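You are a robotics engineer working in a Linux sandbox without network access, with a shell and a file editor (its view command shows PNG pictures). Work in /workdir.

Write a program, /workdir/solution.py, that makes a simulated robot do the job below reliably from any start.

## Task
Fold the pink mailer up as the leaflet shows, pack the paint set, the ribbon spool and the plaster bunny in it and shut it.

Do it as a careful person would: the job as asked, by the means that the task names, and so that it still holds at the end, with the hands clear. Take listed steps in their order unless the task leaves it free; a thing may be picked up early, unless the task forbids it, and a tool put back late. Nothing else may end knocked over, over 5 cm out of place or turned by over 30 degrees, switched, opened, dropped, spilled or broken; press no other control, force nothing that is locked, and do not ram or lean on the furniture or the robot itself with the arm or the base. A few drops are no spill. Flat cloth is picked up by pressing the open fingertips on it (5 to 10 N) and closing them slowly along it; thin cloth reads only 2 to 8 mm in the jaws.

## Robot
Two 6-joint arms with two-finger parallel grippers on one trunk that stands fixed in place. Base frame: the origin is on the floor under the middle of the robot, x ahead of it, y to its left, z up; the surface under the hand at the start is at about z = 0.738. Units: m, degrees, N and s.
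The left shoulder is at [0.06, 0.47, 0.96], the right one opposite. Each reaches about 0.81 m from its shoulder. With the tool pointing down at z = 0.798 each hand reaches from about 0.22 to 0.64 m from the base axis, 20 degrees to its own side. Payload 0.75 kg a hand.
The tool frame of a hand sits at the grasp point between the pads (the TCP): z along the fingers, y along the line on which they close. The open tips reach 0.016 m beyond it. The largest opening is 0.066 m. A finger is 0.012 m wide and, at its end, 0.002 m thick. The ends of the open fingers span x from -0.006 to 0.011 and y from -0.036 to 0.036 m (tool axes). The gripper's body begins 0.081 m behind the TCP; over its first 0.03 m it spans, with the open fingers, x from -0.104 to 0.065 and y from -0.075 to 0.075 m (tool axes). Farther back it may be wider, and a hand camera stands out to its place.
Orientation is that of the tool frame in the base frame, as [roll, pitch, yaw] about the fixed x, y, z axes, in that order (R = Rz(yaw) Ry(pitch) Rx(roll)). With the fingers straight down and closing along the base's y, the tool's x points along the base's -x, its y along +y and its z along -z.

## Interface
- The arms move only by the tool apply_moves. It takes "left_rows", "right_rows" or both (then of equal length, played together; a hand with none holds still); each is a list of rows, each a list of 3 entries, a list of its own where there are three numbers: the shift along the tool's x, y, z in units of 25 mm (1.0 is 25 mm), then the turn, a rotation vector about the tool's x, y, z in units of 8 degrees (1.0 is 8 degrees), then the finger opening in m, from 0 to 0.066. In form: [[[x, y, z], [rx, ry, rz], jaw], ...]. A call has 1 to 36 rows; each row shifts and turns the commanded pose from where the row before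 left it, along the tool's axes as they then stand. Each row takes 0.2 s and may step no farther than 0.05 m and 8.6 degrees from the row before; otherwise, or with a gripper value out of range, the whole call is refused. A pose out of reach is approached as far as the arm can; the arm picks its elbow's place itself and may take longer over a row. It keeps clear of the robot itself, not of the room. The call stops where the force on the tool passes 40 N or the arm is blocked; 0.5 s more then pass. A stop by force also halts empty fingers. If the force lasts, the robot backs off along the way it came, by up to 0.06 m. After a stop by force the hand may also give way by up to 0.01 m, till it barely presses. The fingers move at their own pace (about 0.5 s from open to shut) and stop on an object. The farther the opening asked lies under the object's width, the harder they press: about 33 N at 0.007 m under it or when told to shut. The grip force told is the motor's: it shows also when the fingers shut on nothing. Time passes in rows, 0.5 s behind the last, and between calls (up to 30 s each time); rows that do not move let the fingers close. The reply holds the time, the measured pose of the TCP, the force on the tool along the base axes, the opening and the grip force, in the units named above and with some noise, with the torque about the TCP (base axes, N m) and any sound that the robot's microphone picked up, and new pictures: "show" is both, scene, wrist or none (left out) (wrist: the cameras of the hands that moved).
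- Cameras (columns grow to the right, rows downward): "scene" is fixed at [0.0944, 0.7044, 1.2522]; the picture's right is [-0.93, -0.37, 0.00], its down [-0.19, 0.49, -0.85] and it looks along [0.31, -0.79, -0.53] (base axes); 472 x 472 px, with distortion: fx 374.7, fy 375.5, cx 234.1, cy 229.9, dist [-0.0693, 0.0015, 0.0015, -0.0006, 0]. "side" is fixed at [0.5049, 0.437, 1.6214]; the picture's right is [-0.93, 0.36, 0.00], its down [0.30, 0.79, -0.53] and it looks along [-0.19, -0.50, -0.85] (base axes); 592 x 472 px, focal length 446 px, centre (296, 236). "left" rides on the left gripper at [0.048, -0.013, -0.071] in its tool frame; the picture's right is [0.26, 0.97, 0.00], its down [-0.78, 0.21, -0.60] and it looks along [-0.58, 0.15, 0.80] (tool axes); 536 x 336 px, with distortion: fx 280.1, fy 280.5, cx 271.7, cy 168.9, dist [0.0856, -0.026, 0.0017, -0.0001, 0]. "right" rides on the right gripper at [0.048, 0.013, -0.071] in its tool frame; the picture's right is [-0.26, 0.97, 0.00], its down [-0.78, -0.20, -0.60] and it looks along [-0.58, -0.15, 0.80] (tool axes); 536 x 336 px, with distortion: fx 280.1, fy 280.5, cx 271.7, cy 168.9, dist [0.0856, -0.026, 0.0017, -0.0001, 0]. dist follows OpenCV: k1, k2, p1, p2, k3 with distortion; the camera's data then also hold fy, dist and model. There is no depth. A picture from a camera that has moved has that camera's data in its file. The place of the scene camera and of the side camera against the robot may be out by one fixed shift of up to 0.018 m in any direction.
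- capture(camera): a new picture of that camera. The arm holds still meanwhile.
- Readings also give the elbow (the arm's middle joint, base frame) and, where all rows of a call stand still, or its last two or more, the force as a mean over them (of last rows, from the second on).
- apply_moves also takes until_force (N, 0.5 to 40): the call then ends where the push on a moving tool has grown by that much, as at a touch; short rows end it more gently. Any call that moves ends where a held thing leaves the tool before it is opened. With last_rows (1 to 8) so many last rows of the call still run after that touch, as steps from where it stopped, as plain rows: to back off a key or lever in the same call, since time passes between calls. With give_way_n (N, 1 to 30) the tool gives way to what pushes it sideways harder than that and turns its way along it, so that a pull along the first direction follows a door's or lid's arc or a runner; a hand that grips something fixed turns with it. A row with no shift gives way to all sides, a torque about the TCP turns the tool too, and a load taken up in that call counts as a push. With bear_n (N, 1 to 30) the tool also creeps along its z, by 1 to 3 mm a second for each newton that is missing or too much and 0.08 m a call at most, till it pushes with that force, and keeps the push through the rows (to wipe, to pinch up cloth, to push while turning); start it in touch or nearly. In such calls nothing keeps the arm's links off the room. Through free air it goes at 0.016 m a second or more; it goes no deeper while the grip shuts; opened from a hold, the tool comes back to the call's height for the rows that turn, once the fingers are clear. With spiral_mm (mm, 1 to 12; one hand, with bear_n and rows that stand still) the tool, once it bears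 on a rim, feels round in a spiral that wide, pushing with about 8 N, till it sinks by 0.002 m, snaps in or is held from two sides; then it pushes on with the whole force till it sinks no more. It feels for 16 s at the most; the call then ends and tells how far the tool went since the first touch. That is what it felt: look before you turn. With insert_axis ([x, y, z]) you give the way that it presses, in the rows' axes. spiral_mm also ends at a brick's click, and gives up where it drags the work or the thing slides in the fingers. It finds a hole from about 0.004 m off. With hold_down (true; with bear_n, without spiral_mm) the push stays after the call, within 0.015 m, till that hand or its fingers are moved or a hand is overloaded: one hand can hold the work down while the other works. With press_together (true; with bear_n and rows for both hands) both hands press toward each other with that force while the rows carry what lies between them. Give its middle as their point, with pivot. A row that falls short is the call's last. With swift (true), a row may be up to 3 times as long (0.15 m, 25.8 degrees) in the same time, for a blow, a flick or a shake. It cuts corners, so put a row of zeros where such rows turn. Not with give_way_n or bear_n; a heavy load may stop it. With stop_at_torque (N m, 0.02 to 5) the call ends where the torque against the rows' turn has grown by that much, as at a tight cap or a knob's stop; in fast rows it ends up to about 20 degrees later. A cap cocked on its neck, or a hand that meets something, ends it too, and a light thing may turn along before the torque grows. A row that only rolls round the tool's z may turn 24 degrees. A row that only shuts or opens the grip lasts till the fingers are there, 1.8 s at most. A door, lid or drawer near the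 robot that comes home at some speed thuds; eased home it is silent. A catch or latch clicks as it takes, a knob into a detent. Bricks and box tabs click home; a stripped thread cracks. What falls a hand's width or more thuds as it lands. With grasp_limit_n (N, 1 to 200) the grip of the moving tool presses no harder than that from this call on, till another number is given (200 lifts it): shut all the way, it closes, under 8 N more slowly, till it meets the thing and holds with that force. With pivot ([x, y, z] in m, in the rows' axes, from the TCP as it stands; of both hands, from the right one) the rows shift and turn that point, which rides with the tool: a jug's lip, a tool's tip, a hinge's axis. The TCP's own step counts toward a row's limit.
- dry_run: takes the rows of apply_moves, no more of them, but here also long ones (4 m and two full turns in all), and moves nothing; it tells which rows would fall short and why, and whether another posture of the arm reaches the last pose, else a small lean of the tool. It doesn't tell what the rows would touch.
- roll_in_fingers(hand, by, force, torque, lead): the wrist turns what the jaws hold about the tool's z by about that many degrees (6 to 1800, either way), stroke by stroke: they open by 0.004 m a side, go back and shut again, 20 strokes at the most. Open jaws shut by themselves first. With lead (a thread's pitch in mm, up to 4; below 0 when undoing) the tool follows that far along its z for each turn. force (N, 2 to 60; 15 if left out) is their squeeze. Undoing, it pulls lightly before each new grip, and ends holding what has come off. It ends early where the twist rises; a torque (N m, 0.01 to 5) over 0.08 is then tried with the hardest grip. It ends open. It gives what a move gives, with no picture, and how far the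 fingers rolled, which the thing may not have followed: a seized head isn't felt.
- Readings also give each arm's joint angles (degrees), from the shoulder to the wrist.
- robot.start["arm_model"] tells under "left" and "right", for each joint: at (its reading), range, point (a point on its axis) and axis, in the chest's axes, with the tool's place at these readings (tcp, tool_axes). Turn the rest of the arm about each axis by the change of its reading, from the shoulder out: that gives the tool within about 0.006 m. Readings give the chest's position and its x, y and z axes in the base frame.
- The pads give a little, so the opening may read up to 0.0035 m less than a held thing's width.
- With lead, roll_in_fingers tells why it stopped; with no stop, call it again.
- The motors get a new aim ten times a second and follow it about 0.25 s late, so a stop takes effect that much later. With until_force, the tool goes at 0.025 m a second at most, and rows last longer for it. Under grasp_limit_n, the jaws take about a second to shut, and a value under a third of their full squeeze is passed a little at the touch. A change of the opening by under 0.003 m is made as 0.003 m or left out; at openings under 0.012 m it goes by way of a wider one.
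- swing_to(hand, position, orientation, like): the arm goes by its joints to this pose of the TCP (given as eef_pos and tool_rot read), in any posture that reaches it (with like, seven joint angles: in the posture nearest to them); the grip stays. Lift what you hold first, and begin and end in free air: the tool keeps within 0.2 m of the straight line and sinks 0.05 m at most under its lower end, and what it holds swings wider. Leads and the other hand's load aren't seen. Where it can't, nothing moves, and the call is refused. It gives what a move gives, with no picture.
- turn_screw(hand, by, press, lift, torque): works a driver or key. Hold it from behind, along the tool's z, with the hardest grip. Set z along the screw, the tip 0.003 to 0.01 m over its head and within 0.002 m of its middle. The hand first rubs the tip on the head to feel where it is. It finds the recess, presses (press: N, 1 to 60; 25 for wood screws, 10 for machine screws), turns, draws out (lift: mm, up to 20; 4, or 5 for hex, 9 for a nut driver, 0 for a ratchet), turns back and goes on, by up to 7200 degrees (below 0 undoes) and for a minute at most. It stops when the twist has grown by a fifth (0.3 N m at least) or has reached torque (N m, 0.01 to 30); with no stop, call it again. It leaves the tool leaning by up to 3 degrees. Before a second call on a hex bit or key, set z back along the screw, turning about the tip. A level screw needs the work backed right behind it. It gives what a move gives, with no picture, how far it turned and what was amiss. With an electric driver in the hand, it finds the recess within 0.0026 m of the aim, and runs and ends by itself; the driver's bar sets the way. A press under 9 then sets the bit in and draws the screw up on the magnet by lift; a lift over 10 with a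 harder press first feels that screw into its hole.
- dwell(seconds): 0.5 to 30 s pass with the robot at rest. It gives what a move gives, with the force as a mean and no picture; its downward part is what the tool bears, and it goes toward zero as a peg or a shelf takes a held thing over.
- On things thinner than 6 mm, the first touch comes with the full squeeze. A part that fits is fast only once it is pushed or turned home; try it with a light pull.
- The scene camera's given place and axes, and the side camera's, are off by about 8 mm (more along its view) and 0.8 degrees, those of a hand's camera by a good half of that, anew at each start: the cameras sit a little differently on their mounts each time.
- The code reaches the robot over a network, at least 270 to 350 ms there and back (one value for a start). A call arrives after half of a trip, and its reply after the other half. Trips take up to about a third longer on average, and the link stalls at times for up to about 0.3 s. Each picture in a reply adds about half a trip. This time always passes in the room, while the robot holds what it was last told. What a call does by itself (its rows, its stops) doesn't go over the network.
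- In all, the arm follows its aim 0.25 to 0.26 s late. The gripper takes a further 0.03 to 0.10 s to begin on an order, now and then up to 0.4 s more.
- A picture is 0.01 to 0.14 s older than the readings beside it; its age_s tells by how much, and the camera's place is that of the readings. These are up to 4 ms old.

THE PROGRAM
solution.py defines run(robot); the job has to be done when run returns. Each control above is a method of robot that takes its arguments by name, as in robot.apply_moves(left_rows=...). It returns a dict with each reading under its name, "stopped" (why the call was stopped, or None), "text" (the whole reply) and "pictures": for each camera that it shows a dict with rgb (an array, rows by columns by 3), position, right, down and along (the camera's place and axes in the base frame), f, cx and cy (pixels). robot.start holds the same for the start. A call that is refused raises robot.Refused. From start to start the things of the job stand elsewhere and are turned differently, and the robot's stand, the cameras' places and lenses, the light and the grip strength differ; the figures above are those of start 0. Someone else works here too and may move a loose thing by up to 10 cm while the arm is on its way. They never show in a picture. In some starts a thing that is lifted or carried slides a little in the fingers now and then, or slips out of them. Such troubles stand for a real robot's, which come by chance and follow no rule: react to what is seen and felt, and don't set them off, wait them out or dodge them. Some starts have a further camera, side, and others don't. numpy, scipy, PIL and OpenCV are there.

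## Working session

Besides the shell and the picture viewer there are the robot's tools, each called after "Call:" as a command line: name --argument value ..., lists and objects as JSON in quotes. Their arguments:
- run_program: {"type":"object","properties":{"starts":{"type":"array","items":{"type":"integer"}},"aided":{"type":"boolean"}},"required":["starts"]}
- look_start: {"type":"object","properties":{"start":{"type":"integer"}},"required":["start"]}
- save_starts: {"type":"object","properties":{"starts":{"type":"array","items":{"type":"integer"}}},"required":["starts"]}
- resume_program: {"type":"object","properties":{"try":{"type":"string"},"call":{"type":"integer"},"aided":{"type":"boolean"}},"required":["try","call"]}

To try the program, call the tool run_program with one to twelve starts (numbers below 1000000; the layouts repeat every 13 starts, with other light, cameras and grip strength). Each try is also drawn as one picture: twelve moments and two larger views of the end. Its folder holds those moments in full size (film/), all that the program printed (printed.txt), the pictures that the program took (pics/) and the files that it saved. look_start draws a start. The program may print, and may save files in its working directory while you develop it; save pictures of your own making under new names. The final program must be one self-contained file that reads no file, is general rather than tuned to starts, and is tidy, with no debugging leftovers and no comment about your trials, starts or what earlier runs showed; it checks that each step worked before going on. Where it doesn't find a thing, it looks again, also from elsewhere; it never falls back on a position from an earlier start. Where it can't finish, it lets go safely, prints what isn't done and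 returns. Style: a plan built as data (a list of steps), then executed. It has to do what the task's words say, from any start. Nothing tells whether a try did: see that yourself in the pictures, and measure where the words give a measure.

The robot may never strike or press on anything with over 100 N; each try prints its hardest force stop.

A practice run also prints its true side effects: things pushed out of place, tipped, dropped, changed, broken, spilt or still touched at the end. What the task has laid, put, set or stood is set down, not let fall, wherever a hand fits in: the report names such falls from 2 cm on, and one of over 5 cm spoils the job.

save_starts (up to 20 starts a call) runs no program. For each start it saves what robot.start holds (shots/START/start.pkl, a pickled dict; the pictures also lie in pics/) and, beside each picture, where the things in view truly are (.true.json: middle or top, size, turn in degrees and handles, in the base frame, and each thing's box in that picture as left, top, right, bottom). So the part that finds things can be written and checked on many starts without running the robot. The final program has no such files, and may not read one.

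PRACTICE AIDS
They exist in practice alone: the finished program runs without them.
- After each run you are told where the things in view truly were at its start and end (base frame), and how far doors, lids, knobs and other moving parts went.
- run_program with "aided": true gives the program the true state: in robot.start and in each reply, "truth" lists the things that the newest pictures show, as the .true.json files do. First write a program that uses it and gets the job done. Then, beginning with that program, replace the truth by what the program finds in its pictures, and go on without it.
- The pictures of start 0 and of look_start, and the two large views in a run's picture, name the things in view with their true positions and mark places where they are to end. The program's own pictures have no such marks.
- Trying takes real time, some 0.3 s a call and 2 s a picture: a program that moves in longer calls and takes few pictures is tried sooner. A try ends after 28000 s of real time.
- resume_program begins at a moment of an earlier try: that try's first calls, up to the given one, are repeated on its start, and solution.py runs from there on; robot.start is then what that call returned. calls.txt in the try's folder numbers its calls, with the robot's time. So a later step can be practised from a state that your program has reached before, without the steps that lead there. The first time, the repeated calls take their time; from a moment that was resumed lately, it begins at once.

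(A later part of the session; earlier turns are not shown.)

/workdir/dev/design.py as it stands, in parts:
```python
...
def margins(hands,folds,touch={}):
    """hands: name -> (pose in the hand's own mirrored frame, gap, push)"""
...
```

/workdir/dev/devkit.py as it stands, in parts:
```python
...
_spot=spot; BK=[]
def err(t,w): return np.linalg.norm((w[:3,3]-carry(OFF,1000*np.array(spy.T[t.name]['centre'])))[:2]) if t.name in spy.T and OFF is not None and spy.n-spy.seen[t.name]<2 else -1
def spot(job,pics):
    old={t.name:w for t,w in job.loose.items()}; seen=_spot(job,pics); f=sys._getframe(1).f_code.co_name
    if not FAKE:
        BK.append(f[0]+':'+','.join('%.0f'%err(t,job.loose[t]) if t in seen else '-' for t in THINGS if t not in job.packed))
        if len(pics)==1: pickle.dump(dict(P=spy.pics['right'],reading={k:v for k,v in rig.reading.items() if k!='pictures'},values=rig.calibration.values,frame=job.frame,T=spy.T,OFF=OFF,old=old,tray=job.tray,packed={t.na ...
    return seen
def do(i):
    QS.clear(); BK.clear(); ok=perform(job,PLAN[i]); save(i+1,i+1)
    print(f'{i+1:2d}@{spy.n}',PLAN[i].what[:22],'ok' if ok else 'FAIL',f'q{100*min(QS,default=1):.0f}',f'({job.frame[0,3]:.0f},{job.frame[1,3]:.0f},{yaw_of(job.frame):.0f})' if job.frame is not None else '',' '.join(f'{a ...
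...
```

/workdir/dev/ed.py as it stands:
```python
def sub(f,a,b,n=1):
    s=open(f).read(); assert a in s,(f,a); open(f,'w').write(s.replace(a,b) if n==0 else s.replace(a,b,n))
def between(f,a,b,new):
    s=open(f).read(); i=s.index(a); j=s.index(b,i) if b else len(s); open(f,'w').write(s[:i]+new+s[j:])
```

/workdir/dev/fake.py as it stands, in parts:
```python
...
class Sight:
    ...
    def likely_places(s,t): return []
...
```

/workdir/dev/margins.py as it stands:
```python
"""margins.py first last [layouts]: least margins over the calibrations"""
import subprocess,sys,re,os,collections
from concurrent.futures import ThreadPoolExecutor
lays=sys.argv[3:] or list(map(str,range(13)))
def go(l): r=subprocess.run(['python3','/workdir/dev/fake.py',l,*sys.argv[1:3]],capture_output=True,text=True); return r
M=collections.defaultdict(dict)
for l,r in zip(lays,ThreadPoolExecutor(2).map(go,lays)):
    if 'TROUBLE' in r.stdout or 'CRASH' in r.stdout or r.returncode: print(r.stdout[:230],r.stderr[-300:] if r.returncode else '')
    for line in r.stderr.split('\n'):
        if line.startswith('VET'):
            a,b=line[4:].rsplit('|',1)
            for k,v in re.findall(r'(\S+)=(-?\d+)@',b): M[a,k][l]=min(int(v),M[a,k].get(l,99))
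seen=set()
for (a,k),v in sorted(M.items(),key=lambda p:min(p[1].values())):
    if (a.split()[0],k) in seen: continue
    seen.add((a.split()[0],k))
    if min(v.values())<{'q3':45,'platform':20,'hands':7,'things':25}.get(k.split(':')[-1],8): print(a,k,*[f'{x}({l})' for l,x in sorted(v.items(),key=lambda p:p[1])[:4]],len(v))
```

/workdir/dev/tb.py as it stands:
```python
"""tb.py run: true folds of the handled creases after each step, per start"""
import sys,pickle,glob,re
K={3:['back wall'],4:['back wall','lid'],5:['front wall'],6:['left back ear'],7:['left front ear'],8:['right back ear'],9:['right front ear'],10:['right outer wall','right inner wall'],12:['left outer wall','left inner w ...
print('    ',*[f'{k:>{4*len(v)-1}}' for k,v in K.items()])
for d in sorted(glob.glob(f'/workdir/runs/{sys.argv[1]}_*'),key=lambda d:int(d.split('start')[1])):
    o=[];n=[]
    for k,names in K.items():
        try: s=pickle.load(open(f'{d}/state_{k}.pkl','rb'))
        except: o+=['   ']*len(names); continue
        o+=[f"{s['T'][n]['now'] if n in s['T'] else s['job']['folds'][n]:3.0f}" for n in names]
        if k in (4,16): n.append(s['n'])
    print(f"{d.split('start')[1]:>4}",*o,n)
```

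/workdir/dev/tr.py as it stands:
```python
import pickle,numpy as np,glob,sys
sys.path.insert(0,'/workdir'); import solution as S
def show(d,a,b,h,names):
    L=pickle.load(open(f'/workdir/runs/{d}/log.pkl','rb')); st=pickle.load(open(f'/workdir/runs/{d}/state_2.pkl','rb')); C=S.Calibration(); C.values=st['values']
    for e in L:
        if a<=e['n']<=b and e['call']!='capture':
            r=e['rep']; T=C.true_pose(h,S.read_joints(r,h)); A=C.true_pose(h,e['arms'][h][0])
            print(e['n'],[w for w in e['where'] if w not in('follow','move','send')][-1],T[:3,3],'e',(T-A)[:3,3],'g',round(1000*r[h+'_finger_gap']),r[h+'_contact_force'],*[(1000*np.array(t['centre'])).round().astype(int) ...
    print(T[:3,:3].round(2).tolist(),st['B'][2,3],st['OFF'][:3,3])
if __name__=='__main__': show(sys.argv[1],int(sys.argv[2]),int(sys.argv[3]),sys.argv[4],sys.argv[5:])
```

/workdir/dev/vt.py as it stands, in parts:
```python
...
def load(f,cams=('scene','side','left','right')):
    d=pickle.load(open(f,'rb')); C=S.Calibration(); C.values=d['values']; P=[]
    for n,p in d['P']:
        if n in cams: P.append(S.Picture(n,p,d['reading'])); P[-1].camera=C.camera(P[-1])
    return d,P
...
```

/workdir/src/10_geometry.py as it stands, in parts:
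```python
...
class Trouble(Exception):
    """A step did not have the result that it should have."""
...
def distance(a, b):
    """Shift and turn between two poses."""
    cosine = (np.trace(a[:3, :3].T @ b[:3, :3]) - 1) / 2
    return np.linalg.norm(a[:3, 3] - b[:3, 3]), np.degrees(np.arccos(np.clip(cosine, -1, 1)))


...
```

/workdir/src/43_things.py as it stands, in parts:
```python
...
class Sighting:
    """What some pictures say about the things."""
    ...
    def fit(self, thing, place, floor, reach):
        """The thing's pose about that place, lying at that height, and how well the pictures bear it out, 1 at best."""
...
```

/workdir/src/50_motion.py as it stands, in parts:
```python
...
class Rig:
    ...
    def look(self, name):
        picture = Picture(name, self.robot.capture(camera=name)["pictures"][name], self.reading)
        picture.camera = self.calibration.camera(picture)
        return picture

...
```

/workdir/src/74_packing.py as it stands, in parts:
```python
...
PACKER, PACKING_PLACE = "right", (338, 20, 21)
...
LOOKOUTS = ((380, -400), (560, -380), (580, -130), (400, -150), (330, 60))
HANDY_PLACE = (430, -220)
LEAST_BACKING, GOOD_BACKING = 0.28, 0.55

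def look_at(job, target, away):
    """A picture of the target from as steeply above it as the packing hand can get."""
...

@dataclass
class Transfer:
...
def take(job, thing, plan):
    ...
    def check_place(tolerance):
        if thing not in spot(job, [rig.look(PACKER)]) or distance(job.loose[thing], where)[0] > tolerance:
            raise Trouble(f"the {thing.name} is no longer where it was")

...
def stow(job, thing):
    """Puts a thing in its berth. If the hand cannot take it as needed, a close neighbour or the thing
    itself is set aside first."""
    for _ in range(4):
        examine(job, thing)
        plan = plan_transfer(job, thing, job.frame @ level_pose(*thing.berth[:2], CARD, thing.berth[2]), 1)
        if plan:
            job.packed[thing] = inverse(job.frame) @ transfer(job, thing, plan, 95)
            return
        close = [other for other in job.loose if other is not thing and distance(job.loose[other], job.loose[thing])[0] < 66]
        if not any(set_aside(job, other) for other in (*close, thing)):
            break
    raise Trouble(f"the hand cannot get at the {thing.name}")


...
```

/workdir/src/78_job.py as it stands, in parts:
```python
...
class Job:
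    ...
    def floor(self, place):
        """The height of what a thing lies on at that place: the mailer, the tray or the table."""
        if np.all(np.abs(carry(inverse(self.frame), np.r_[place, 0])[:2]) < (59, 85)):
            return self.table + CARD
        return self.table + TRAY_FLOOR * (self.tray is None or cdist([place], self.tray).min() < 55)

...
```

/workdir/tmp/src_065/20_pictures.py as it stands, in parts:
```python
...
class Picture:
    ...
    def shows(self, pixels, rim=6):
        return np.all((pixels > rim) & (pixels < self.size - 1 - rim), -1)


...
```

```bash
cd /workdir && python3 - <<'E'
import sys; sys.path.insert(0,'dev')
from ed import *
f='src/74_packing.py'
sub(f,'0.28, 0.55','0.28, 0.62')
between(f,'def spot(','@dataclass','''def apart(first, second):
    return np.linalg.norm((first - second)[:2, 3])


def matches(job, sighting, thing, places, others):
    """Poses about these places in which the pictures show the thing and none of the others, the best first."""
    finds, others = [], [*others, *(job.frame @ where for where in job.packed.values())]
    for place in places:
        where, backing = sighting.fit(thing, place, job.floor(place), 14)
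        if np.linalg.norm(where[:2, 3] - place) < 45 and all(apart(where, other) > 25 for other in others):
            finds.append((backing, where))
            if backing > GOOD_BACKING:
                break
    return [where for backing, where in sorted(finds, key=lambda find: -find[0]) if backing > LEAST_BACKING]


def spot(job, picture, target):
    """Notes where a close picture shows unpacked things about the target pose; tells which it shows."""
    sighting, seen = Sighting([picture], job.table), {}
    for thing in (thing for thing in THINGS if thing not in job.packed):
        places = [job.loose[thing][:2, 3]] if thing in job.loose else []
        places += [place for place in sighting.likely_places(thing) if np.linalg.norm(place - target[:2, 3]) < 160]
        for where in matches(job, sighting, thing, places, seen.values())[:1]:
            seen[thing] = where
    job.loose.update(seen)
    return seen


def find_things(job):
    """Looks over the table from one place after another, and closely at what may be a missing thing."""
    def missing():
        return [thing for thing in THINGS if thing not in job.loose and thing not in job.packed]

    pictures = [job.rig.look(name) for name in job.rig.fixed_cameras]
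    for number, place in enumerate(LOOKOUTS):
        pictures.append(look_at(job, (*place, job.table), 330))
        if number < 2:
            continue
        sighting = Sighting(pictures, job.table)
        for thing in (thing for thing in THINGS if thing in missing()):
            for where in matches(job, sighting, thing, sighting.likely_places(thing, 5), job.loose.values()):
                with suppress(Trouble):
                    if thing in spot(job, look_at(job, where[:3, 3], 250), where):
                        break
        if not missing():
            return
    raise Trouble(f"the {missing()[0].name} is not to be seen")


def examine(job, thing):
    """Takes a close look at the thing; if it is not about where it was, it is sought anew."""
    for _ in range(2):
        if thing not in job.loose:
            find_things(job)
        where = job.loose[thing]
        if thing in spot(job, look_at(job, where[:3, 3], 200), where):
            return
        del job.loose[thing]
    raise Trouble(f"the {thing.name} is not where it seemed to be")


''')
sub(f,"spot(job, [rig.look(PACKER)]) or distance(job.loose[thing], where)[0] > tolerance","spot(job, rig.look(PACKER), where) or apart(job.loose[thing], where) > tolerance")
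sub(f,"distance(job.loose[other], job.loose[thing])[0] < 66","apart(job.loose[other], job.loose[thing]) < 66")
sub('dev/devkit.py',"def spot(job,pics):","def spot(job,*a):")
sub('dev/devkit.py',"_spot(job,pics)","_spot(job,*a)")
sub('dev/devkit.py',"if len(pics)==1: pickle","pickle")
sub('dev/devkit.py',"old=old,","old=old,target=a[1],")
E
cat > dev/exp.py <<'E'
STATE='065_*/state_16.pkl'; UPTO=19
E
./mk; python3 - <<'E'
import pickle
for l in (11,12,6,3): print(l,pickle.load(open(f'/workdir/runs/065_start{l}/state_16.pkl','rb'))['n'])
E
cat > dev/exp.py <<'E'
def body(job):
    global bring
    bring=lambda *a:None
    for i in (0,1,16,17,18):
        if not do(i): break
E
./mk
```

```text
11 675
12 667
6 674
3 661
```

```bash
cd /workdir
: > dev/exp.py; ./mk; Q=1 python3 dev/fake.py 6 3 21 2>&1 | tail -2
```

```text
PLAN plaster bunny lean 0.0 [  40.   50.   66.    1.   64. -133.] [  59.   59.   48.    1.   73. -139.] [356.  27.]
layout 6 calls 521 real 18s
```

Call:
run_program --starts '[11,10,13,14,15,16,18,19,21,25]' --aided true

```text
start 11: the program ran to its end; ended at 1820 s after 903 calls; force stops 0; side effects: none; picture: runs/067_start11/film.png
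truly, at the start (base frame, m): pink mailer middle [0.323, 0.019, 0.735], turned -57.0 degrees; paint set middle [0.435, -0.343, 0.75], turned 61.0 degrees; pink mailer inside top [0.326, 0.021, 0.737], turned -57.0 degrees; ribbon spool middle [0.494, -0.381, 0.749], turned 58.0 degrees; plaster bunny middle [0.368, -0.3, 0.768], turned 148.0 degrees; pink mailer front wall middle [0.245, -0.032, 0.735], turned to 0.0 degrees (shut 90.0, open 0.0); pink mailer left outer wall middle [0.253, 0.126, 0.735], turned to -0.0 degrees (shut 90.0, open 0.0); pink mailer left front ear middle [0.182, 0.066, 0.735], turned to -0.0 degrees (shut 90.0, open 0.0); pink mailer back wall middle [0.401, 0.07, 0.735], turned to -0.0 degrees (shut 90.0, open 0.0); packing tray middle [0.431, -0.34, 0.74], turned 58.0 degrees; pink mailer right front ear middle [0.309, -0.129, 0.735], turned to -0.0 degrees (shut 90.0, open 0.0); pink mailer right outer wall middle [0.393, -0.088, 0.735], turned to -0.0 degrees (shut 90.0, open 0.0); pink mailer left wall top middle [0.232, 0.158, 0.735], turned to 0.0 degrees (shut 90.0, open 0.0); pink mailer left back ear middle [0.336, 0.167, 0.735], turned to 0.0 degrees (shut 90.0, open 0.0); pink mailer right back ear middle [0.464, -0.028, 0.735], turned to 0.0 degrees (shut 90.0, open 0.0); pink mailer right wall top middle [0.414, -0.12, 0.735], turned to 0.0 degrees (shut 90.0, open 0.0)
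truly, at the end (base frame, m): pink mailer middle [0.345, 0.026, 0.735], turned -71.0 degrees; paint set middle [0.362, -0.013, 0.748], turned 19.0 degrees; pink mailer inside top [0.349, 0.027, 0.737], turned -71.0 degrees; ribbon spool middle [0.327, 0.069, 0.747], turned 55.0 degrees; plaster bunny middle [0.368, -0.3, 0.768], turned 148.0 degrees; packing tray middle [0.431, -0.341, 0.74], turned 58.0 degrees; pink mailer left lid wing middle [0.408, 0.137, 0.855], turned to 85.0 degrees (shut 90.0, open 0.0); pink mailer right front ear middle [0.344, -0.07, 0.769], turned to 89.5 degrees (shut 90.0, open 0.0); pink mailer right outer wall middle [0.376, -0.062, 0.77], turned to 89.6 degrees (shut 90.0, open 0.0); pink mailer right wall top middle [0.375, -0.059, 0.804], turned to 85.8 degrees (shut 90.0, open 0.0); pink mailer right inner wall middle [0.374, -0.055, 0.771], turned to 93.5 degrees (shut 90.0, open 0.0); pink mailer tuck flap middle [0.486, 0.075, 0.891], turned to 77.5 degrees (shut 90.0, open 0.0); pink mailer left wall top middle [0.315, 0.111, 0.804], turned to 88.9 degrees (shut 90.0, open 0.0); pink mailer lid middle [0.448, 0.062, 0.833], turned to -60.3 degrees (shut 90.0, open 0.0); pink mailer left outer wall middle [0.314, 0.114, 0.77], turned to 89.6 degrees (shut 90.0, open 0.0); pink mailer right lid wing middle [0.464, -0.021, 0.855], turned to 86.0 degrees (shut 90.0, open 0.0)
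truly, parts that move: pink mailer front wall turns from 90 (shut) to 0 (open) degrees: 0 at the start, 0 to 148.7 on the way, 89.4 at the end; pink mailer left outer wall turns from 90 (shut) to 0 (open) degrees: -0 at the start, -2.1 to 90.4 on the way, 89.6 at the end; pink mailer left front ear turns from 90 (shut) to 0 (open) degrees: -0 at the start, -48.6 to 149 on the way, 89.5 at the end; pink mailer back wall turns from 90 (shut) to 0 (open) degrees: -0 at the start, -0.3 to 152.9 on the way, 90 at the end; pink mailer right front ear turns from 90 (shut) to 0 (open) degrees: -0 at the start, -34.8 to 149.1 on the way, 89.5 at the end; pink mailer right outer wall turns from 90 (shut) to 0 (open) degrees: -0 at the start, -2.1 to 90.4 on the way, 89.6 at the end; pink mailer left wall top turns from 90 (shut) to 0 (open) degrees: 0 at the start, -0.5 to 90.1 on the way, 88.9 at the end; pink mailer left back ear turns from 90 (shut) to 0 (open) degrees: 0 at the start, -50 to 150.3 on the way, 89.5 at the end

start 10: the program ran to its end; ended at 1798 s after 905 calls; force stops 0; side effects: none; picture: runs/067_start10/film.png
truly, at the start (base frame, m): pink mailer middle [0.318, -0.011, 0.736], turned -118.0 degrees; paint set middle [0.467, -0.315, 0.751], turned -106.0 degrees; pink mailer inside top [0.322, -0.013, 0.738], turned -118.0 degrees; ribbon spool middle [0.401, -0.293, 0.75], turned -109.0 degrees; plaster bunny middle [0.543, -0.341, 0.769], turned -19.0 degrees; pink mailer left outer wall middle [0.379, 0.101, 0.736], turned to -0.0 degrees (shut 90.0, open 0.0); pink mailer left back ear middle [0.455, 0.047, 0.736], turned to 0.0 degrees (shut 90.0, open 0.0); pink mailer back wall middle [0.401, -0.056, 0.736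], turned to -0.0 degrees (shut 90.0, open 0.0); pink mailer left wall top middle [0.397, 0.135, 0.736], turned to 0.0 degrees (shut 90.0, open 0.0); pink mailer left front ear middle [0.293, 0.135, 0.736], turned to -0.0 degrees (shut 90.0, open 0.0); pink mailer front wall middle [0.236, 0.033, 0.736], turned to 0.0 degrees (shut 90.0, open 0.0); pink mailer left inner wall middle [0.415, 0.167, 0.736], turned to 0.0 degrees (shut 90.0, open 0.0); pink mailer right outer wall middle [0.257, -0.124, 0.736], turned to -0.0 degrees (shut 90.0, open 0.0); pink mailer left lid wing middle [0.533, -0.005, 0.736], turned to 0.0 degrees (shut 90.0, open 0.0); pink mailer lid middle [0.481, -0.1, 0.736], turned to -0.0 degrees (shut 90.0, open 0.0); pink mailer right back ear middle [0.344, -0.157, 0.736], turned to 0.0 degrees (shut 90.0, open 0.0)
truly, at the end (base frame, m): pink mailer left wall top middle [0.35, 0.15, 0.805], turned to 90.6 degrees (shut 90.0, open 0.0); pink mailer left lid wing middle [0.353, 0.143, 0.777], turned to 89.2 degrees (shut 90.0, open 0.0); pink mailer left outer wall middle [0.349, 0.153, 0.771], turned to 89.6 degrees (shut 90.0, open 0.0); pink mailer left inner wall middle [0.351, 0.146, 0.771], turned to 88.8 degrees (shut 90.0, open 0.0); packing tray middle [0.472, -0.317, 0.741], turned -109.0 degrees; pink mailer lid middle [0.373, 0.063, 0.803], turned to 91.2 degrees (shut 90.0, open 0.0); pink mailer back wall middle [0.429, 0.077, 0.771], turned to 91.1 degrees (shut 90.0, open 0.0); pink mailer right wall top middle [0.395, -0.025, 0.806], turned to 86.6 degrees (shut 90.0, open 0.0); pink mailer tuck flap middle [0.318, 0.048, 0.77], turned to 88.4 degrees (shut 90.0, open 0.0); pink mailer front wall middle [0.315, 0.048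, 0.771], turned to 89.3 degrees (shut 90.0, open 0.0); pink mailer right outer wall middle [0.396, -0.028, 0.771], turned to 89.6 degrees (shut 90.0, open 0.0); pink mailer right lid wing middle [0.394, -0.017, 0.777], turned to 89.2 degrees (shut 90.0, open 0.0); pink mailer right inner wall middle [0.394, -0.021, 0.772], turned to 92.8 degrees (shut 90.0, open 0.0)
truly, parts that move: pink mailer left outer wall turns from 90 (shut) to 0 (open) degrees: -0 at the start, -2.7 to 89.6 on the way, 89.6 at the end; pink mailer left back ear turns from 90 (shut) to 0 (open) degrees: 0 at the start, -49.7 to 151 on the way, 89.5 at the end; pink mailer back wall turns from 90 (shut) to 0 (open) degrees: -0 at the start, -0.9 to 152.7 on the way, 91.1 at the end; pink mailer left wall top turns from 90 (shut) to 0 (open) degrees: 0 at the start, 0 to 91.9 on the way, 90.6 at the end; pink mailer left front ear turns from 90 (shut) to 0 (open) degrees: -0 at the start, -48.5 to 149.3 on the way, 89.5 at the end; pink mailer front wall turns from 90 (shut) to 0 (open) degrees: 0 at the start, 0 to 147.9 on the way, 89.3 at the end; pink mailer left inner wall turns from 90 (shut) to 0 (open) degrees: 0 at the start, 0 to 135.9 on the way, 88.8 at the end; pink mailer right outer wall turns from 90 (shut) to 0 (open) degrees: -0 at the start, -2.5 to 90.4 on the way, 89.6 at the end

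start 13: the program ran to its end; ended at 1839 s after 945 calls; force stops 0; side effects: none; picture: runs/067_start13/film.png
truly, at the start (base frame, m): pink mailer middle [0.276, -0.006, 0.749], turned -108.0 degrees; paint set middle [0.538, -0.316, 0.763], turned 131.0 degrees; pink mailer inside top [0.28, -0.007, 0.75], turned -108.0 degrees; ribbon spool middle [0.593, -0.273, 0.762], turned 128.0 degrees; plaster bunny middle [0.474, -0.365, 0.782], turned -142.0 degrees; pink mailer back wall middle [0.365, -0.035, 0.749], turned to -0.0 degrees (shut 90.0, open 0.0); pink mailer front wall middle [0.187, 0.022, 0.749], turned to 0.0 degrees (shut 90.0, open 0.0); pink mailer right outer wall middle [0.237, -0.128, 0.749], turned to -0.0 degrees (shut 90.0, open 0.0); pink mailer right back ear middle [0.329, -0.145, 0.749], turned to 0.0 degrees (shut 90.0, open 0.0); pink mailer left outer wall middle [0.315, 0.116, 0.749], turned to -0.0 degrees (shut 90.0, open 0.0); pink mailer right front ear middle [0.153, -0.089, 0.749], turned to -0.0 degrees (shut 90.0, open 0.0); pink mailer left back ear middle [0.399, 0.077, 0.749], turned to 0.0 degrees (shut 90.0, open 0.0); pink mailer right wall top middle [0.226, -0.164, 0.749], turned to 0.0 degrees (shut 90.0, open 0.0); pink mailer left front ear middle [0.224, 0.133, 0.749], turned to -0.0 degrees (shut 90.0, open 0.0); pink mailer lid middle [0.453, -0.063, 0.749], turned to -0.0 degrees (shut 90.0, open 0.0); pink mailer left wall top middle [0.326, 0.152, 0.749], turned to 0.0 degrees (shut 90.0, open 0.0)
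truly, at the end (base frame, m): pink mailer left wall top middle [0.348, 0.151, 0.818], turned to 88.1 degrees (shut 90.0, open 0.0); pink mailer left outer wall middle [0.347, 0.154, 0.784], turned to 89.6 degrees (shut 90.0, open 0.0); pink mailer left lid wing middle [0.351, 0.143, 0.79], turned to 89.2 degrees (shut 90.0, open 0.0); pink mailer left inner wall middle [0.349, 0.147, 0.784], turned to 91.3 degrees (shut 90.0, open 0.0); pink mailer lid middle [0.368, 0.063, 0.816], turned to 91.2 degrees (shut 90.0, open 0.0); packing tray middle [0.534, -0.319, 0.753], turned 128.0 degrees; pink mailer back wall middle [0.425, 0.076, 0.784], turned to 91.1 degrees (shut 90.0, open 0.0); pink mailer right wall top middle [0.388, -0.025, 0.818], turned to 86.6 degrees (shut 90.0, open 0.0); pink mailer tuck flap middle [0.313, 0.05, 0.782], turned to 88.4 degrees (shut 90.0, open 0.0); pink mailer front wall middle [0.31, 0.05, 0.783], turned to 89.3 degrees (shut 90.0, open 0.0); pink mailer right outer wall middle [0.389, -0.028, 0.784], turned to 89.6 degrees (shut 90.0, open 0.0); pink mailer right lid wing middle [0.388, -0.017, 0.79], turned to 89.2 degrees (shut 90.0, open 0.0); pink mailer right inner wall middle [0.387, -0.021, 0.784], turned to 92.8 degrees (shut 90.0, open 0.0); leaflet middle [0.731, 0.101, 0.88], turned -92.0 degrees
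truly, parts that move: pink mailer back wall turns from 90 (shut) to 0 (open) degrees: -0 at the start, -0.2 to 150.3 on the way, 91.1 at the end; pink mailer front wall turns from 90 (shut) to 0 (open) degrees: 0 at the start, 0 to 149.4 on the way, 89.3 at the end; pink mailer right outer wall turns from 90 (shut) to 0 (open) degrees: -0 at the start, -2.6 to 90.4 on the way, 89.6 at the end; pink mailer right back ear turns from 90 (shut) to 0 (open) degrees: 0 at the start, -41.1 to 145.5 on the way, 89.5 at the end; pink mailer left outer wall turns from 90 (shut) to 0 (open) degrees: -0 at the start, -3.3 to 90.4 on the way, 89.6 at the end; pink mailer right front ear turns from 90 (shut) to 0 (open) degrees: -0 at the start, -37.9 to 147.3 on the way, 89.5 at the end; pink mailer left back ear turns from 90 (shut) to 0 (open) degrees: 0 at the start, -45.4 to 150.4 on the way, 89.5 at the end; pink mailer right wall top turns from 90 (shut) to 0 (open) degrees: 0 at the start, 0 to 88 on the way, 86.6 at the end

start 14: the program ran to its end; ended at 2112 s after 1006 calls; force stops 0; side effects: none; picture: runs/067_start14/film.png
truly, at the start (base frame, m): pink mailer middle [0.308, 0.037, 0.745], turned -105.0 degrees; paint set middle [0.463, -0.341, 0.76], turned -177.0 degrees; pink mailer inside top [0.312, 0.036, 0.747], turned -105.0 degrees; ribbon spool middle [0.463, -0.271, 0.759], turned 180.0 degrees; plaster bunny middle [0.462, -0.421, 0.778], turned -90.0 degrees; pink mailer back wall middle [0.399, 0.013, 0.745], turned to -0.0 degrees (shut 90.0, open 0.0); pink mailer right back ear middle [0.367, -0.099, 0.745], turned to 0.0 degrees (shut 90.0, open 0.0); pink mailer right outer wall middle [0.275, -0.086, 0.745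], turned to -0.0 degrees (shut 90.0, open 0.0); pink mailer lid middle [0.488, -0.011, 0.745], turned to -0.0 degrees (shut 90.0, open 0.0); pink mailer left back ear middle [0.427, 0.126, 0.745], turned to 0.0 degrees (shut 90.0, open 0.0); pink mailer front wall middle [0.218, 0.062, 0.745], turned to 0.0 degrees (shut 90.0, open 0.0); pink mailer left outer wall middle [0.341, 0.161, 0.745], turned to -0.0 degrees (shut 90.0, open 0.0); pink mailer right wall top middle [0.265, -0.123, 0.745], turned to 0.0 degrees (shut 90.0, open 0.0); pink mailer right lid wing middle [0.46, -0.115, 0.745], turned to 0.0 degrees (shut 90.0, open 0.0); pink mailer right front ear middle [0.189, -0.051, 0.745], turned to -0.0 degrees (shut 90.0, open 0.0); pink mailer left lid wing middle [0.515, 0.093, 0.745], turned to 0.0 degrees (shut 90.0, open 0.0)
truly, at the end (base frame, m): pink mailer left wall top middle [0.362, 0.15, 0.814], turned to 89.6 degrees (shut 90.0, open 0.0); pink mailer left outer wall middle [0.362, 0.153, 0.78], turned to 89.6 degrees (shut 90.0, open 0.0); pink mailer left lid wing middle [0.365, 0.142, 0.786], turned to 89.2 degrees (shut 90.0, open 0.0); pink mailer left inner wall middle [0.363, 0.146, 0.78], turned to 89.8 degrees (shut 90.0, open 0.0); packing tray middle [0.463, -0.346, 0.75], turned 180.0 degrees; pink mailer lid middle [0.378, 0.061, 0.812], turned to 91.5 degrees (shut 90.0, open 0.0); pink mailer back wall middle [0.435, 0.071, 0.78], turned to 90.8 degrees (shut 90.0, open 0.0); pink mailer right wall top middle [0.393, -0.028, 0.815], turned to 87.4 degrees (shut 90.0, open 0.0); pink mailer tuck flap middle [0.322, 0.051, 0.779], turned to 88.1 degrees (shut 90.0, open 0.0); pink mailer front wall middle [0.319, 0.051, 0.78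], turned to 89.3 degrees (shut 90.0, open 0.0); pink mailer right outer wall middle [0.394, -0.031, 0.78], turned to 89.6 degrees (shut 90.0, open 0.0); pink mailer right lid wing middle [0.393, -0.02, 0.786], turned to 89.2 degrees (shut 90.0, open 0.0); pink mailer right inner wall middle [0.392, -0.024, 0.781], turned to 92.0 degrees (shut 90.0, open 0.0); leaflet middle [0.727, -0.156, 0.877], turned -110.0 degrees
truly, parts that move: pink mailer back wall turns from 90 (shut) to 0 (open) degrees: -0 at the start, -0.3 to 151.4 on the way, 90.8 at the end; pink mailer right back ear turns from 90 (shut) to 0 (open) degrees: 0 at the start, -45.5 to 145.9 on the way, 89.5 at the end; pink mailer right outer wall turns from 90 (shut) to 0 (open) degrees: -0 at the start, -1.2 to 90.4 on the way, 89.6 at the end; pink mailer lid turns from 90 (shut) to 0 (open) degrees: -0 at the start, -95.7 to 91.5 on the way, 91.5 at the end; pink mailer left back ear turns from 90 (shut) to 0 (open) degrees: 0 at the start, -47 to 149.7 on the way, 89.5 at the end; pink mailer front wall turns from 90 (shut) to 0 (open) degrees: 0 at the start, 0 to 148.6 on the way, 89.3 at the end; pink mailer left outer wall turns from 90 (shut) to 0 (open) degrees: -0 at the start, -3.4 to 90 on the way, 89.6 at the end; pink mailer right wall top turns from 90 (shut) to 0 (open) degrees: 0 at the start, -0.3 to 88.7 on the way, 87.4 at the end

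start 15: the program ran to its end; ended at 2094 s after 1039 calls; force stops 0; side effects: none; picture: runs/067_start15/film.png
truly, at the start (base frame, m): pink mailer middle [0.322, 0.016, 0.739], turned -62.0 degrees; paint set middle [0.387, -0.375, 0.753], turned -38.0 degrees; pink mailer inside top [0.325, 0.018, 0.74], turned -62.0 degrees; ribbon spool middle [0.341, -0.428, 0.752], turned -41.0 degrees; plaster bunny middle [0.44, -0.316, 0.772], turned 49.0 degrees; pink mailer front wall middle [0.239, -0.027, 0.739], turned to 0.0 degrees (shut 90.0, open 0.0); packing tray middle [0.39, -0.372, 0.743], turned -41.0 degrees; pink mailer right front ear middle [0.294, -0.13, 0.739], turned to -0.0 degrees (shut 90.0, open 0.0); pink mailer right outer wall middle [0.381, -0.098, 0.739], turned to -0.0 degrees (shut 90.0, open 0.0); pink mailer right wall top middle [0.398, -0.131, 0.739], turned to 0.0 degrees (shut 90.0, open 0.0); pink mailer left front ear middle [0.186, 0.076, 0.739], turned to -0.0 degrees (shut 90.0, open 0.0); pink mailer back wall middle [0.405, 0.059, 0.739], turned to -0.0 degrees (shut 90.0, open 0.0); pink mailer left outer wall middle [0.262, 0.129, 0.739], turned to -0.0 degrees (shut 90.0, open 0.0); pink mailer right back ear middle [0.457, -0.045, 0.739], turned to 0.0 degrees (shut 90.0, open 0.0); pink mailer right inner wall middle [0.416, -0.164, 0.739], turned to 0.0 degrees (shut 90.0, open 0.0); pink mailer left wall top middle [0.245, 0.163, 0.739], turned to 0.0 degrees (shut 90.0, open 0.0)
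truly, at the end (base frame, m): pink mailer left wall top middle [0.363, 0.142, 0.808], turned to 89.2 degrees (shut 90.0, open 0.0); pink mailer left outer wall middle [0.362, 0.146, 0.774], turned to 89.6 degrees (shut 90.0, open 0.0); pink mailer left lid wing middle [0.365, 0.135, 0.78], turned to 89.2 degrees (shut 90.0, open 0.0); pink mailer left inner wall middle [0.363, 0.139, 0.774], turned to 90.2 degrees (shut 90.0, open 0.0); packing tray middle [0.39, -0.372, 0.743], turned -41.0 degrees; pink mailer lid middle [0.379, 0.054, 0.805], turned to 91.2 degrees (shut 90.0, open 0.0); pink mailer right wall top middle [0.395, -0.035, 0.808], turned to 85.1 degrees (shut 90.0, open 0.0); pink mailer back wall middle [0.436, 0.064, 0.773], turned to 91.1 degrees (shut 90.0, open 0.0); pink mailer tuck flap middle [0.323, 0.044, 0.772], turned to 88.4 degrees (shut 90.0, open 0.0); pink mailer front wall middle [0.32, 0.043, 0.773], turned to 89.3 degrees (shut 90.0, open 0.0); pink mailer right outer wall middle [0.395, -0.038, 0.774], turned to 89.6 degrees (shut 90.0, open 0.0); pink mailer right lid wing middle [0.394, -0.027, 0.78], turned to 89.2 degrees (shut 90.0, open 0.0); pink mailer right inner wall middle [0.394, -0.031, 0.774], turned to 94.3 degrees (shut 90.0, open 0.0)
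truly, parts that move: pink mailer front wall turns from 90 (shut) to 0 (open) degrees: 0 at the start, 0 to 147.4 on the way, 89.3 at the end; pink mailer right front ear turns from 90 (shut) to 0 (open) degrees: -0 at the start, -29.1 to 147.3 on the way, 89.5 at the end; pink mailer right outer wall turns from 90 (shut) to 0 (open) degrees: -0 at the start, -3.4 to 90.4 on the way, 89.6 at the end; pink mailer right wall top turns from 90 (shut) to 0 (open) degrees: 0 at the start, 0 to 86.3 on the way, 85.1 at the end; pink mailer left front ear turns from 90 (shut) to 0 (open) degrees: -0 at the start, -48.3 to 148.1 on the way, 89.5 at the end; pink mailer back wall turns from 90 (shut) to 0 (open) degrees: -0 at the start, -0.3 to 152.6 on the way, 91.1 at the end; pink mailer left outer wall turns from 90 (shut) to 0 (open) degrees: -0 at the start, -2.7 to 90.3 on the way, 89.6 at the end; pink mailer right back ear turns from 90 (shut) to 0 (open) degrees: 0 at the start, -48.6 to 147.2 on the way, 89.5 at the end

start 16: the program ran to its end; ended at 1810 s after 903 calls; force stops 0; side effects: none; picture: runs/067_start16/film.png
truly, at the start (base frame, m): pink mailer middle [0.274, -0.003, 0.738], turned -116.0 degrees; paint set middle [0.438, -0.365, 0.753], turned 91.0 degrees; pink mailer inside top [0.278, -0.005, 0.74], turned -116.0 degrees; ribbon spool middle [0.508, -0.368, 0.752], turned 88.0 degrees; plaster bunny middle [0.358, -0.361, 0.772], turned 178.0 degrees; pink mailer back wall middle [0.358, -0.045, 0.738], turned to -0.0 degrees (shut 90.0, open 0.0); pink mailer front wall middle [0.191, 0.038, 0.738], turned to 0.0 degrees (shut 90.0, open 0.0); pink mailer left outer wall middle [0.331, 0.112, 0.738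], turned to -0.0 degrees (shut 90.0, open 0.0); packing tray middle [0.433, -0.365, 0.743], turned 88.0 degrees; pink mailer left back ear middle [0.408, 0.06, 0.738], turned to 0.0 degrees (shut 90.0, open 0.0); pink mailer right outer wall middle [0.217, -0.118, 0.738], turned to -0.0 degrees (shut 90.0, open 0.0); pink mailer left front ear middle [0.243, 0.142, 0.738], turned to -0.0 degrees (shut 90.0, open 0.0); pink mailer right back ear middle [0.305, -0.148, 0.738], turned to 0.0 degrees (shut 90.0, open 0.0); pink mailer left wall top middle [0.348, 0.146, 0.738], turned to 0.0 degrees (shut 90.0, open 0.0); pink mailer right front ear middle [0.14, -0.066, 0.738], turned to -0.0 degrees (shut 90.0, open 0.0); pink mailer lid middle [0.44, -0.085, 0.738], turned to -0.0 degrees (shut 90.0, open 0.0)
truly, at the end (base frame, m): pink mailer middle [0.337, 0.018, 0.738], turned -68.0 degrees; paint set middle [0.354, -0.021, 0.751], turned -159.0 degrees; pink mailer inside top [0.34, 0.019, 0.74], turned -68.0 degrees; ribbon spool middle [0.317, 0.061, 0.75], turned 135.0 degrees; plaster bunny middle [0.358, -0.361, 0.772], turned 178.0 degrees; packing tray middle [0.433, -0.365, 0.743], turned 88.0 degrees; pink mailer left lid wing middle [0.394, 0.131, 0.859], turned to 85.9 degrees (shut 90.0, open 0.0); pink mailer tuck flap middle [0.474, 0.072, 0.896], turned to 76.9 degrees (shut 90.0, open 0.0); pink mailer left wall top middle [0.303, 0.102, 0.808], turned to 89.0 degrees (shut 90.0, open 0.0); pink mailer lid middle [0.437, 0.058, 0.837], turned to -59.2 degrees (shut 90.0, open 0.0); pink mailer right front ear middle [0.339, -0.078, 0.772], turned to 89.5 degrees (shut 90.0, open 0.0); pink mailer left outer wall middle [0.302, 0.105, 0.773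], turned to 89.6 degrees (shut 90.0, open 0.0); pink mailer right outer wall middle [0.371, -0.069, 0.773], turned to 89.6 degrees (shut 90.0, open 0.0); pink mailer right wall top middle [0.37, -0.066, 0.808], turned to 85.0 degrees (shut 90.0, open 0.0); pink mailer right inner wall middle [0.369, -0.063, 0.774], turned to 94.4 degrees (shut 90.0, open 0.0); pink mailer back wall middle [0.392, 0.04, 0.773], turned to 90.0 degrees (shut 90.0, open 0.0)
truly, parts that move: pink mailer back wall turns from 90 (shut) to 0 (open) degrees: -0 at the start, -1.1 to 152.3 on the way, 90 at the end; pink mailer front wall turns from 90 (shut) to 0 (open) degrees: 0 at the start, 0 to 147.6 on the way, 89.4 at the end; pink mailer left outer wall turns from 90 (shut) to 0 (open) degrees: -0 at the start, -3 to 90.4 on the way, 89.6 at the end; pink mailer left back ear turns from 90 (shut) to 0 (open) degrees: 0 at the start, -49 to 150.1 on the way, 89.5 at the end; pink mailer right outer wall turns from 90 (shut) to 0 (open) degrees: -0 at the start, -3.3 to 90.4 on the way, 89.6 at the end; pink mailer left front ear turns from 90 (shut) to 0 (open) degrees: -0 at the start, -49 to 147.3 on the way, 89.5 at the end; pink mailer right back ear turns from 90 (shut) to 0 (open) degrees: 0 at the start, -48.1 to 146.2 on the way, 89.5 at the end; pink mailer left wall top turns from 90 (shut) to 0 (open) degrees: 0 at the start, -0.1 to 90.2 on the way, 89 at the end

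start 18: the program ran to its end; ended at 1909 s after 948 calls; force stops 0; side effects: none; picture: runs/067_start18/film.png
truly, at the start (base frame, m): pink mailer middle [0.294, 0.076, 0.748], turned -78.0 degrees; paint set middle [0.53, -0.299, 0.763], turned -15.0 degrees; pink mailer inside top [0.298, 0.077, 0.75], turned -78.0 degrees; ribbon spool middle [0.508, -0.365, 0.762], turned -18.0 degrees; plaster bunny middle [0.555, -0.223, 0.781], turned 72.0 degrees; packing tray middle [0.532, -0.294, 0.753], turned -18.0 degrees; pink mailer front wall middle [0.203, 0.056, 0.748], turned to 0.0 degrees (shut 90.0, open 0.0); pink mailer right outer wall middle [0.321, -0.049, 0.748], turned to -0.0 degrees (shut 90.0, open 0.0); pink mailer back wall middle [0.385, 0.096, 0.748], turned to -0.0 degrees (shut 90.0, open 0.0); pink mailer right front ear middle [0.228, -0.058, 0.748], turned to -0.0 degrees (shut 90.0, open 0.0); pink mailer right wall top middle [0.329, -0.086, 0.748], turned to 0.0 degrees (shut 90.0, open 0.0); pink mailer right back ear middle [0.408, -0.018, 0.748], turned to 0.0 degrees (shut 90.0, open 0.0); pink mailer left outer wall middle [0.266, 0.201, 0.748], turned to -0.0 degrees (shut 90.0, open 0.0); pink mailer right inner wall middle [0.337, -0.123, 0.748], turned to 0.0 degrees (shut 90.0, open 0.0); pink mailer left front ear middle [0.179, 0.17, 0.748], turned to -0.0 degrees (shut 90.0, open 0.0); pink mailer left back ear middle [0.359, 0.209, 0.748], turned to 0.0 degrees (shut 90.0, open 0.0)
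truly, at the end (base frame, m): pink mailer left wall top middle [0.356, 0.144, 0.817], turned to 89.5 degrees (shut 90.0, open 0.0); pink mailer left outer wall middle [0.355, 0.147, 0.783], turned to 89.6 degrees (shut 90.0, open 0.0); pink mailer left lid wing middle [0.359, 0.136, 0.789], turned to 89.2 degrees (shut 90.0, open 0.0); pink mailer left inner wall middle [0.356, 0.14, 0.783], turned to 89.9 degrees (shut 90.0, open 0.0); pink mailer lid middle [0.376, 0.056, 0.815], turned to 91.3 degrees (shut 90.0, open 0.0); packing tray middle [0.53, -0.294, 0.753], turned -18.0 degrees; pink mailer back wall middle [0.432, 0.068, 0.783], turned to 91.0 degrees (shut 90.0, open 0.0); pink mailer right wall top middle [0.395, -0.032, 0.817], turned to 86.0 degrees (shut 90.0, open 0.0); pink mailer tuck flap middle [0.32, 0.043, 0.782], turned to 88.3 degrees (shut 90.0, open 0.0); pink mailer front wall middle [0.317, 0.043, 0.782], turned to 89.3 degrees (shut 90.0, open 0.0); pink mailer right outer wall middle [0.396, -0.036, 0.783], turned to 89.6 degrees (shut 90.0, open 0.0); pink mailer right lid wing middle [0.395, -0.024, 0.789], turned to 89.2 degrees (shut 90.0, open 0.0); pink mailer right inner wall middle [0.394, -0.029, 0.784], turned to 93.4 degrees (shut 90.0, open 0.0)
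truly, parts that move: pink mailer front wall turns from 90 (shut) to 0 (open) degrees: 0 at the start, 0 to 147.3 on the way, 89.3 at the end; pink mailer right outer wall turns from 90 (shut) to 0 (open) degrees: -0 at the start, -4.2 to 90.4 on the way, 89.6 at the end; pink mailer back wall turns from 90 (shut) to 0 (open) degrees: -0 at the start, -0.1 to 150.2 on the way, 91 at the end; pink mailer right front ear turns from 90 (shut) to 0 (open) degrees: -0 at the start, -28.5 to 144.6 on the way, 89.5 at the end; pink mailer right wall top turns from 90 (shut) to 0 (open) degrees: 0 at the start, 0 to 87.3 on the way, 86 at the end; pink mailer right back ear turns from 90 (shut) to 0 (open) degrees: 0 at the start, -40.8 to 143.5 on the way, 89.5 at the end; pink mailer left outer wall turns from 90 (shut) to 0 (open) degrees: -0 at the start, -2.8 to 90.4 on the way, 89.6 at the end; pink mailer right inner wall turns from 90 (shut) to 0 (open) degrees: 0 at the start, 0 to 124.4 on the way, 93.4 at the end

start 19: the program ran to its end; ended at 1898 s after 885 calls; force stops 0; side effects: none; picture: runs/067_start19/film.png
truly, at the start (base frame, m): pink mailer middle [0.3, 0.119, 0.739], turned -64.0 degrees; paint set middle [0.623, -0.117, 0.753], turned -123.0 degrees; pink mailer inside top [0.304, 0.121, 0.74], turned -64.0 degrees; ribbon spool middle [0.567, -0.076, 0.752], turned -126.0 degrees; plaster bunny middle [0.688, -0.164, 0.772], turned -36.0 degrees; pink mailer back wall middle [0.384, 0.16, 0.739], turned to -0.0 degrees (shut 90.0, open 0.0); pink mailer lid middle [0.467, 0.2, 0.739], turned to -0.0 degrees (shut 90.0, open 0.0); pink mailer left back ear middle [0.332, 0.264, 0.739], turned to 0.0 degrees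 (shut 90.0, open 0.0); pink mailer left lid wing middle [0.42, 0.297, 0.739], turned to 0.0 degrees (shut 90.0, open 0.0); pink mailer right back ear middle [0.434, 0.055, 0.739], turned to 0.0 degrees (shut 90.0, open 0.0); pink mailer left outer wall middle [0.244, 0.234, 0.739], turned to -0.0 degrees (shut 90.0, open 0.0); pink mailer right lid wing middle [0.514, 0.103, 0.739], turned to 0.0 degrees (shut 90.0, open 0.0); pink mailer right outer wall middle [0.356, 0.004, 0.739], turned to -0.0 degrees (shut 90.0, open 0.0); pink mailer left wall top middle [0.227, 0.268, 0.739], turned to 0.0 degrees (shut 90.0, open 0.0); pink mailer tuck flap middle [0.546, 0.239, 0.739], turned to -0.0 degrees (shut 90.0, open 0.0); pink mailer front wall middle [0.216, 0.078, 0.739], turned to 0.0 degrees (shut 90.0, open 0.0)
truly, at the end (base frame, m): pink mailer middle [0.335, 0.026, 0.739], turned -67.0 degrees; paint set middle [0.353, -0.009, 0.751], turned -158.0 degrees; pink mailer inside top [0.339, 0.027, 0.74], turned -67.0 degrees; ribbon spool middle [0.315, 0.071, 0.75], turned -77.0 degrees; plaster bunny middle [0.688, -0.164, 0.772], turned -36.0 degrees; pink mailer tuck flap middle [0.471, 0.082, 0.896], turned to 78.0 degrees (shut 90.0, open 0.0); pink mailer left lid wing middle [0.391, 0.14, 0.86], turned to 85.1 degrees (shut 90.0, open 0.0); pink mailer lid middle [0.435, 0.067, 0.838], turned to -59.2 degrees (shut 90.0, open 0.0); pink mailer right lid wing middle [0.455, -0.015, 0.86], turned to 86.0 degrees (shut 90.0, open 0.0); pink mailer left wall top middle [0.301, 0.109, 0.808], turned to 87.2 degrees (shut 90.0, open 0.0); pink mailer right wall top middle [0.37, -0.058, 0.808], turned to 87.0 degrees (shut 90.0, open 0.0); pink mailer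 back wall middle [0.39, 0.048, 0.774], turned to 90.2 degrees (shut 90.0, open 0.0); pink mailer front wall middle [0.281, 0.003, 0.773], turned to 89.4 degrees (shut 90.0, open 0.0); pink mailer left inner wall middle [0.302, 0.105, 0.774], turned to 92.2 degrees (shut 90.0, open 0.0); pink mailer left outer wall middle [0.299, 0.112, 0.774], turned to 89.6 degrees (shut 90.0, open 0.0); pink mailer left back ear middle [0.331, 0.121, 0.772], turned to 89.5 degrees (shut 90.0, open 0.0)
truly, parts that move: pink mailer back wall turns from 90 (shut) to 0 (open) degrees: -0 at the start, -0 to 152.6 on the way, 90.2 at the end; pink mailer lid turns from 90 (shut) to 0 (open) degrees: -0 at the start, -98.3 to -0 on the way, -59.2 at the end; pink mailer left back ear turns from 90 (shut) to 0 (open) degrees: 0 at the start, -49.4 to 150 on the way, 89.5 at the end; pink mailer left lid wing turns from 90 (shut) to 0 (open) degrees: 0 at the start, -7.6 to 148.5 on the way, 85.1 at the end; pink mailer right back ear turns from 90 (shut) to 0 (open) degrees: 0 at the start, -48.7 to 145.6 on the way, 89.5 at the end; pink mailer left outer wall turns from 90 (shut) to 0 (open) degrees: -0 at the start, -4.4 to 90.5 on the way, 89.6 at the end; pink mailer right lid wing turns from 90 (shut) to 0 (open) degrees: 0 at the start, 0 to 149.5 on the way, 86 at the end; pink mailer right outer wall turns from 90 (shut) to 0 (open) degrees: -0 at the start, -3.2 to 90.4 on the way, 89.6 at the end

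start 21: the program ran to its end; ended at 2010 s after 960 calls; force stops 0; side effects: none; picture: runs/067_start21/film.png
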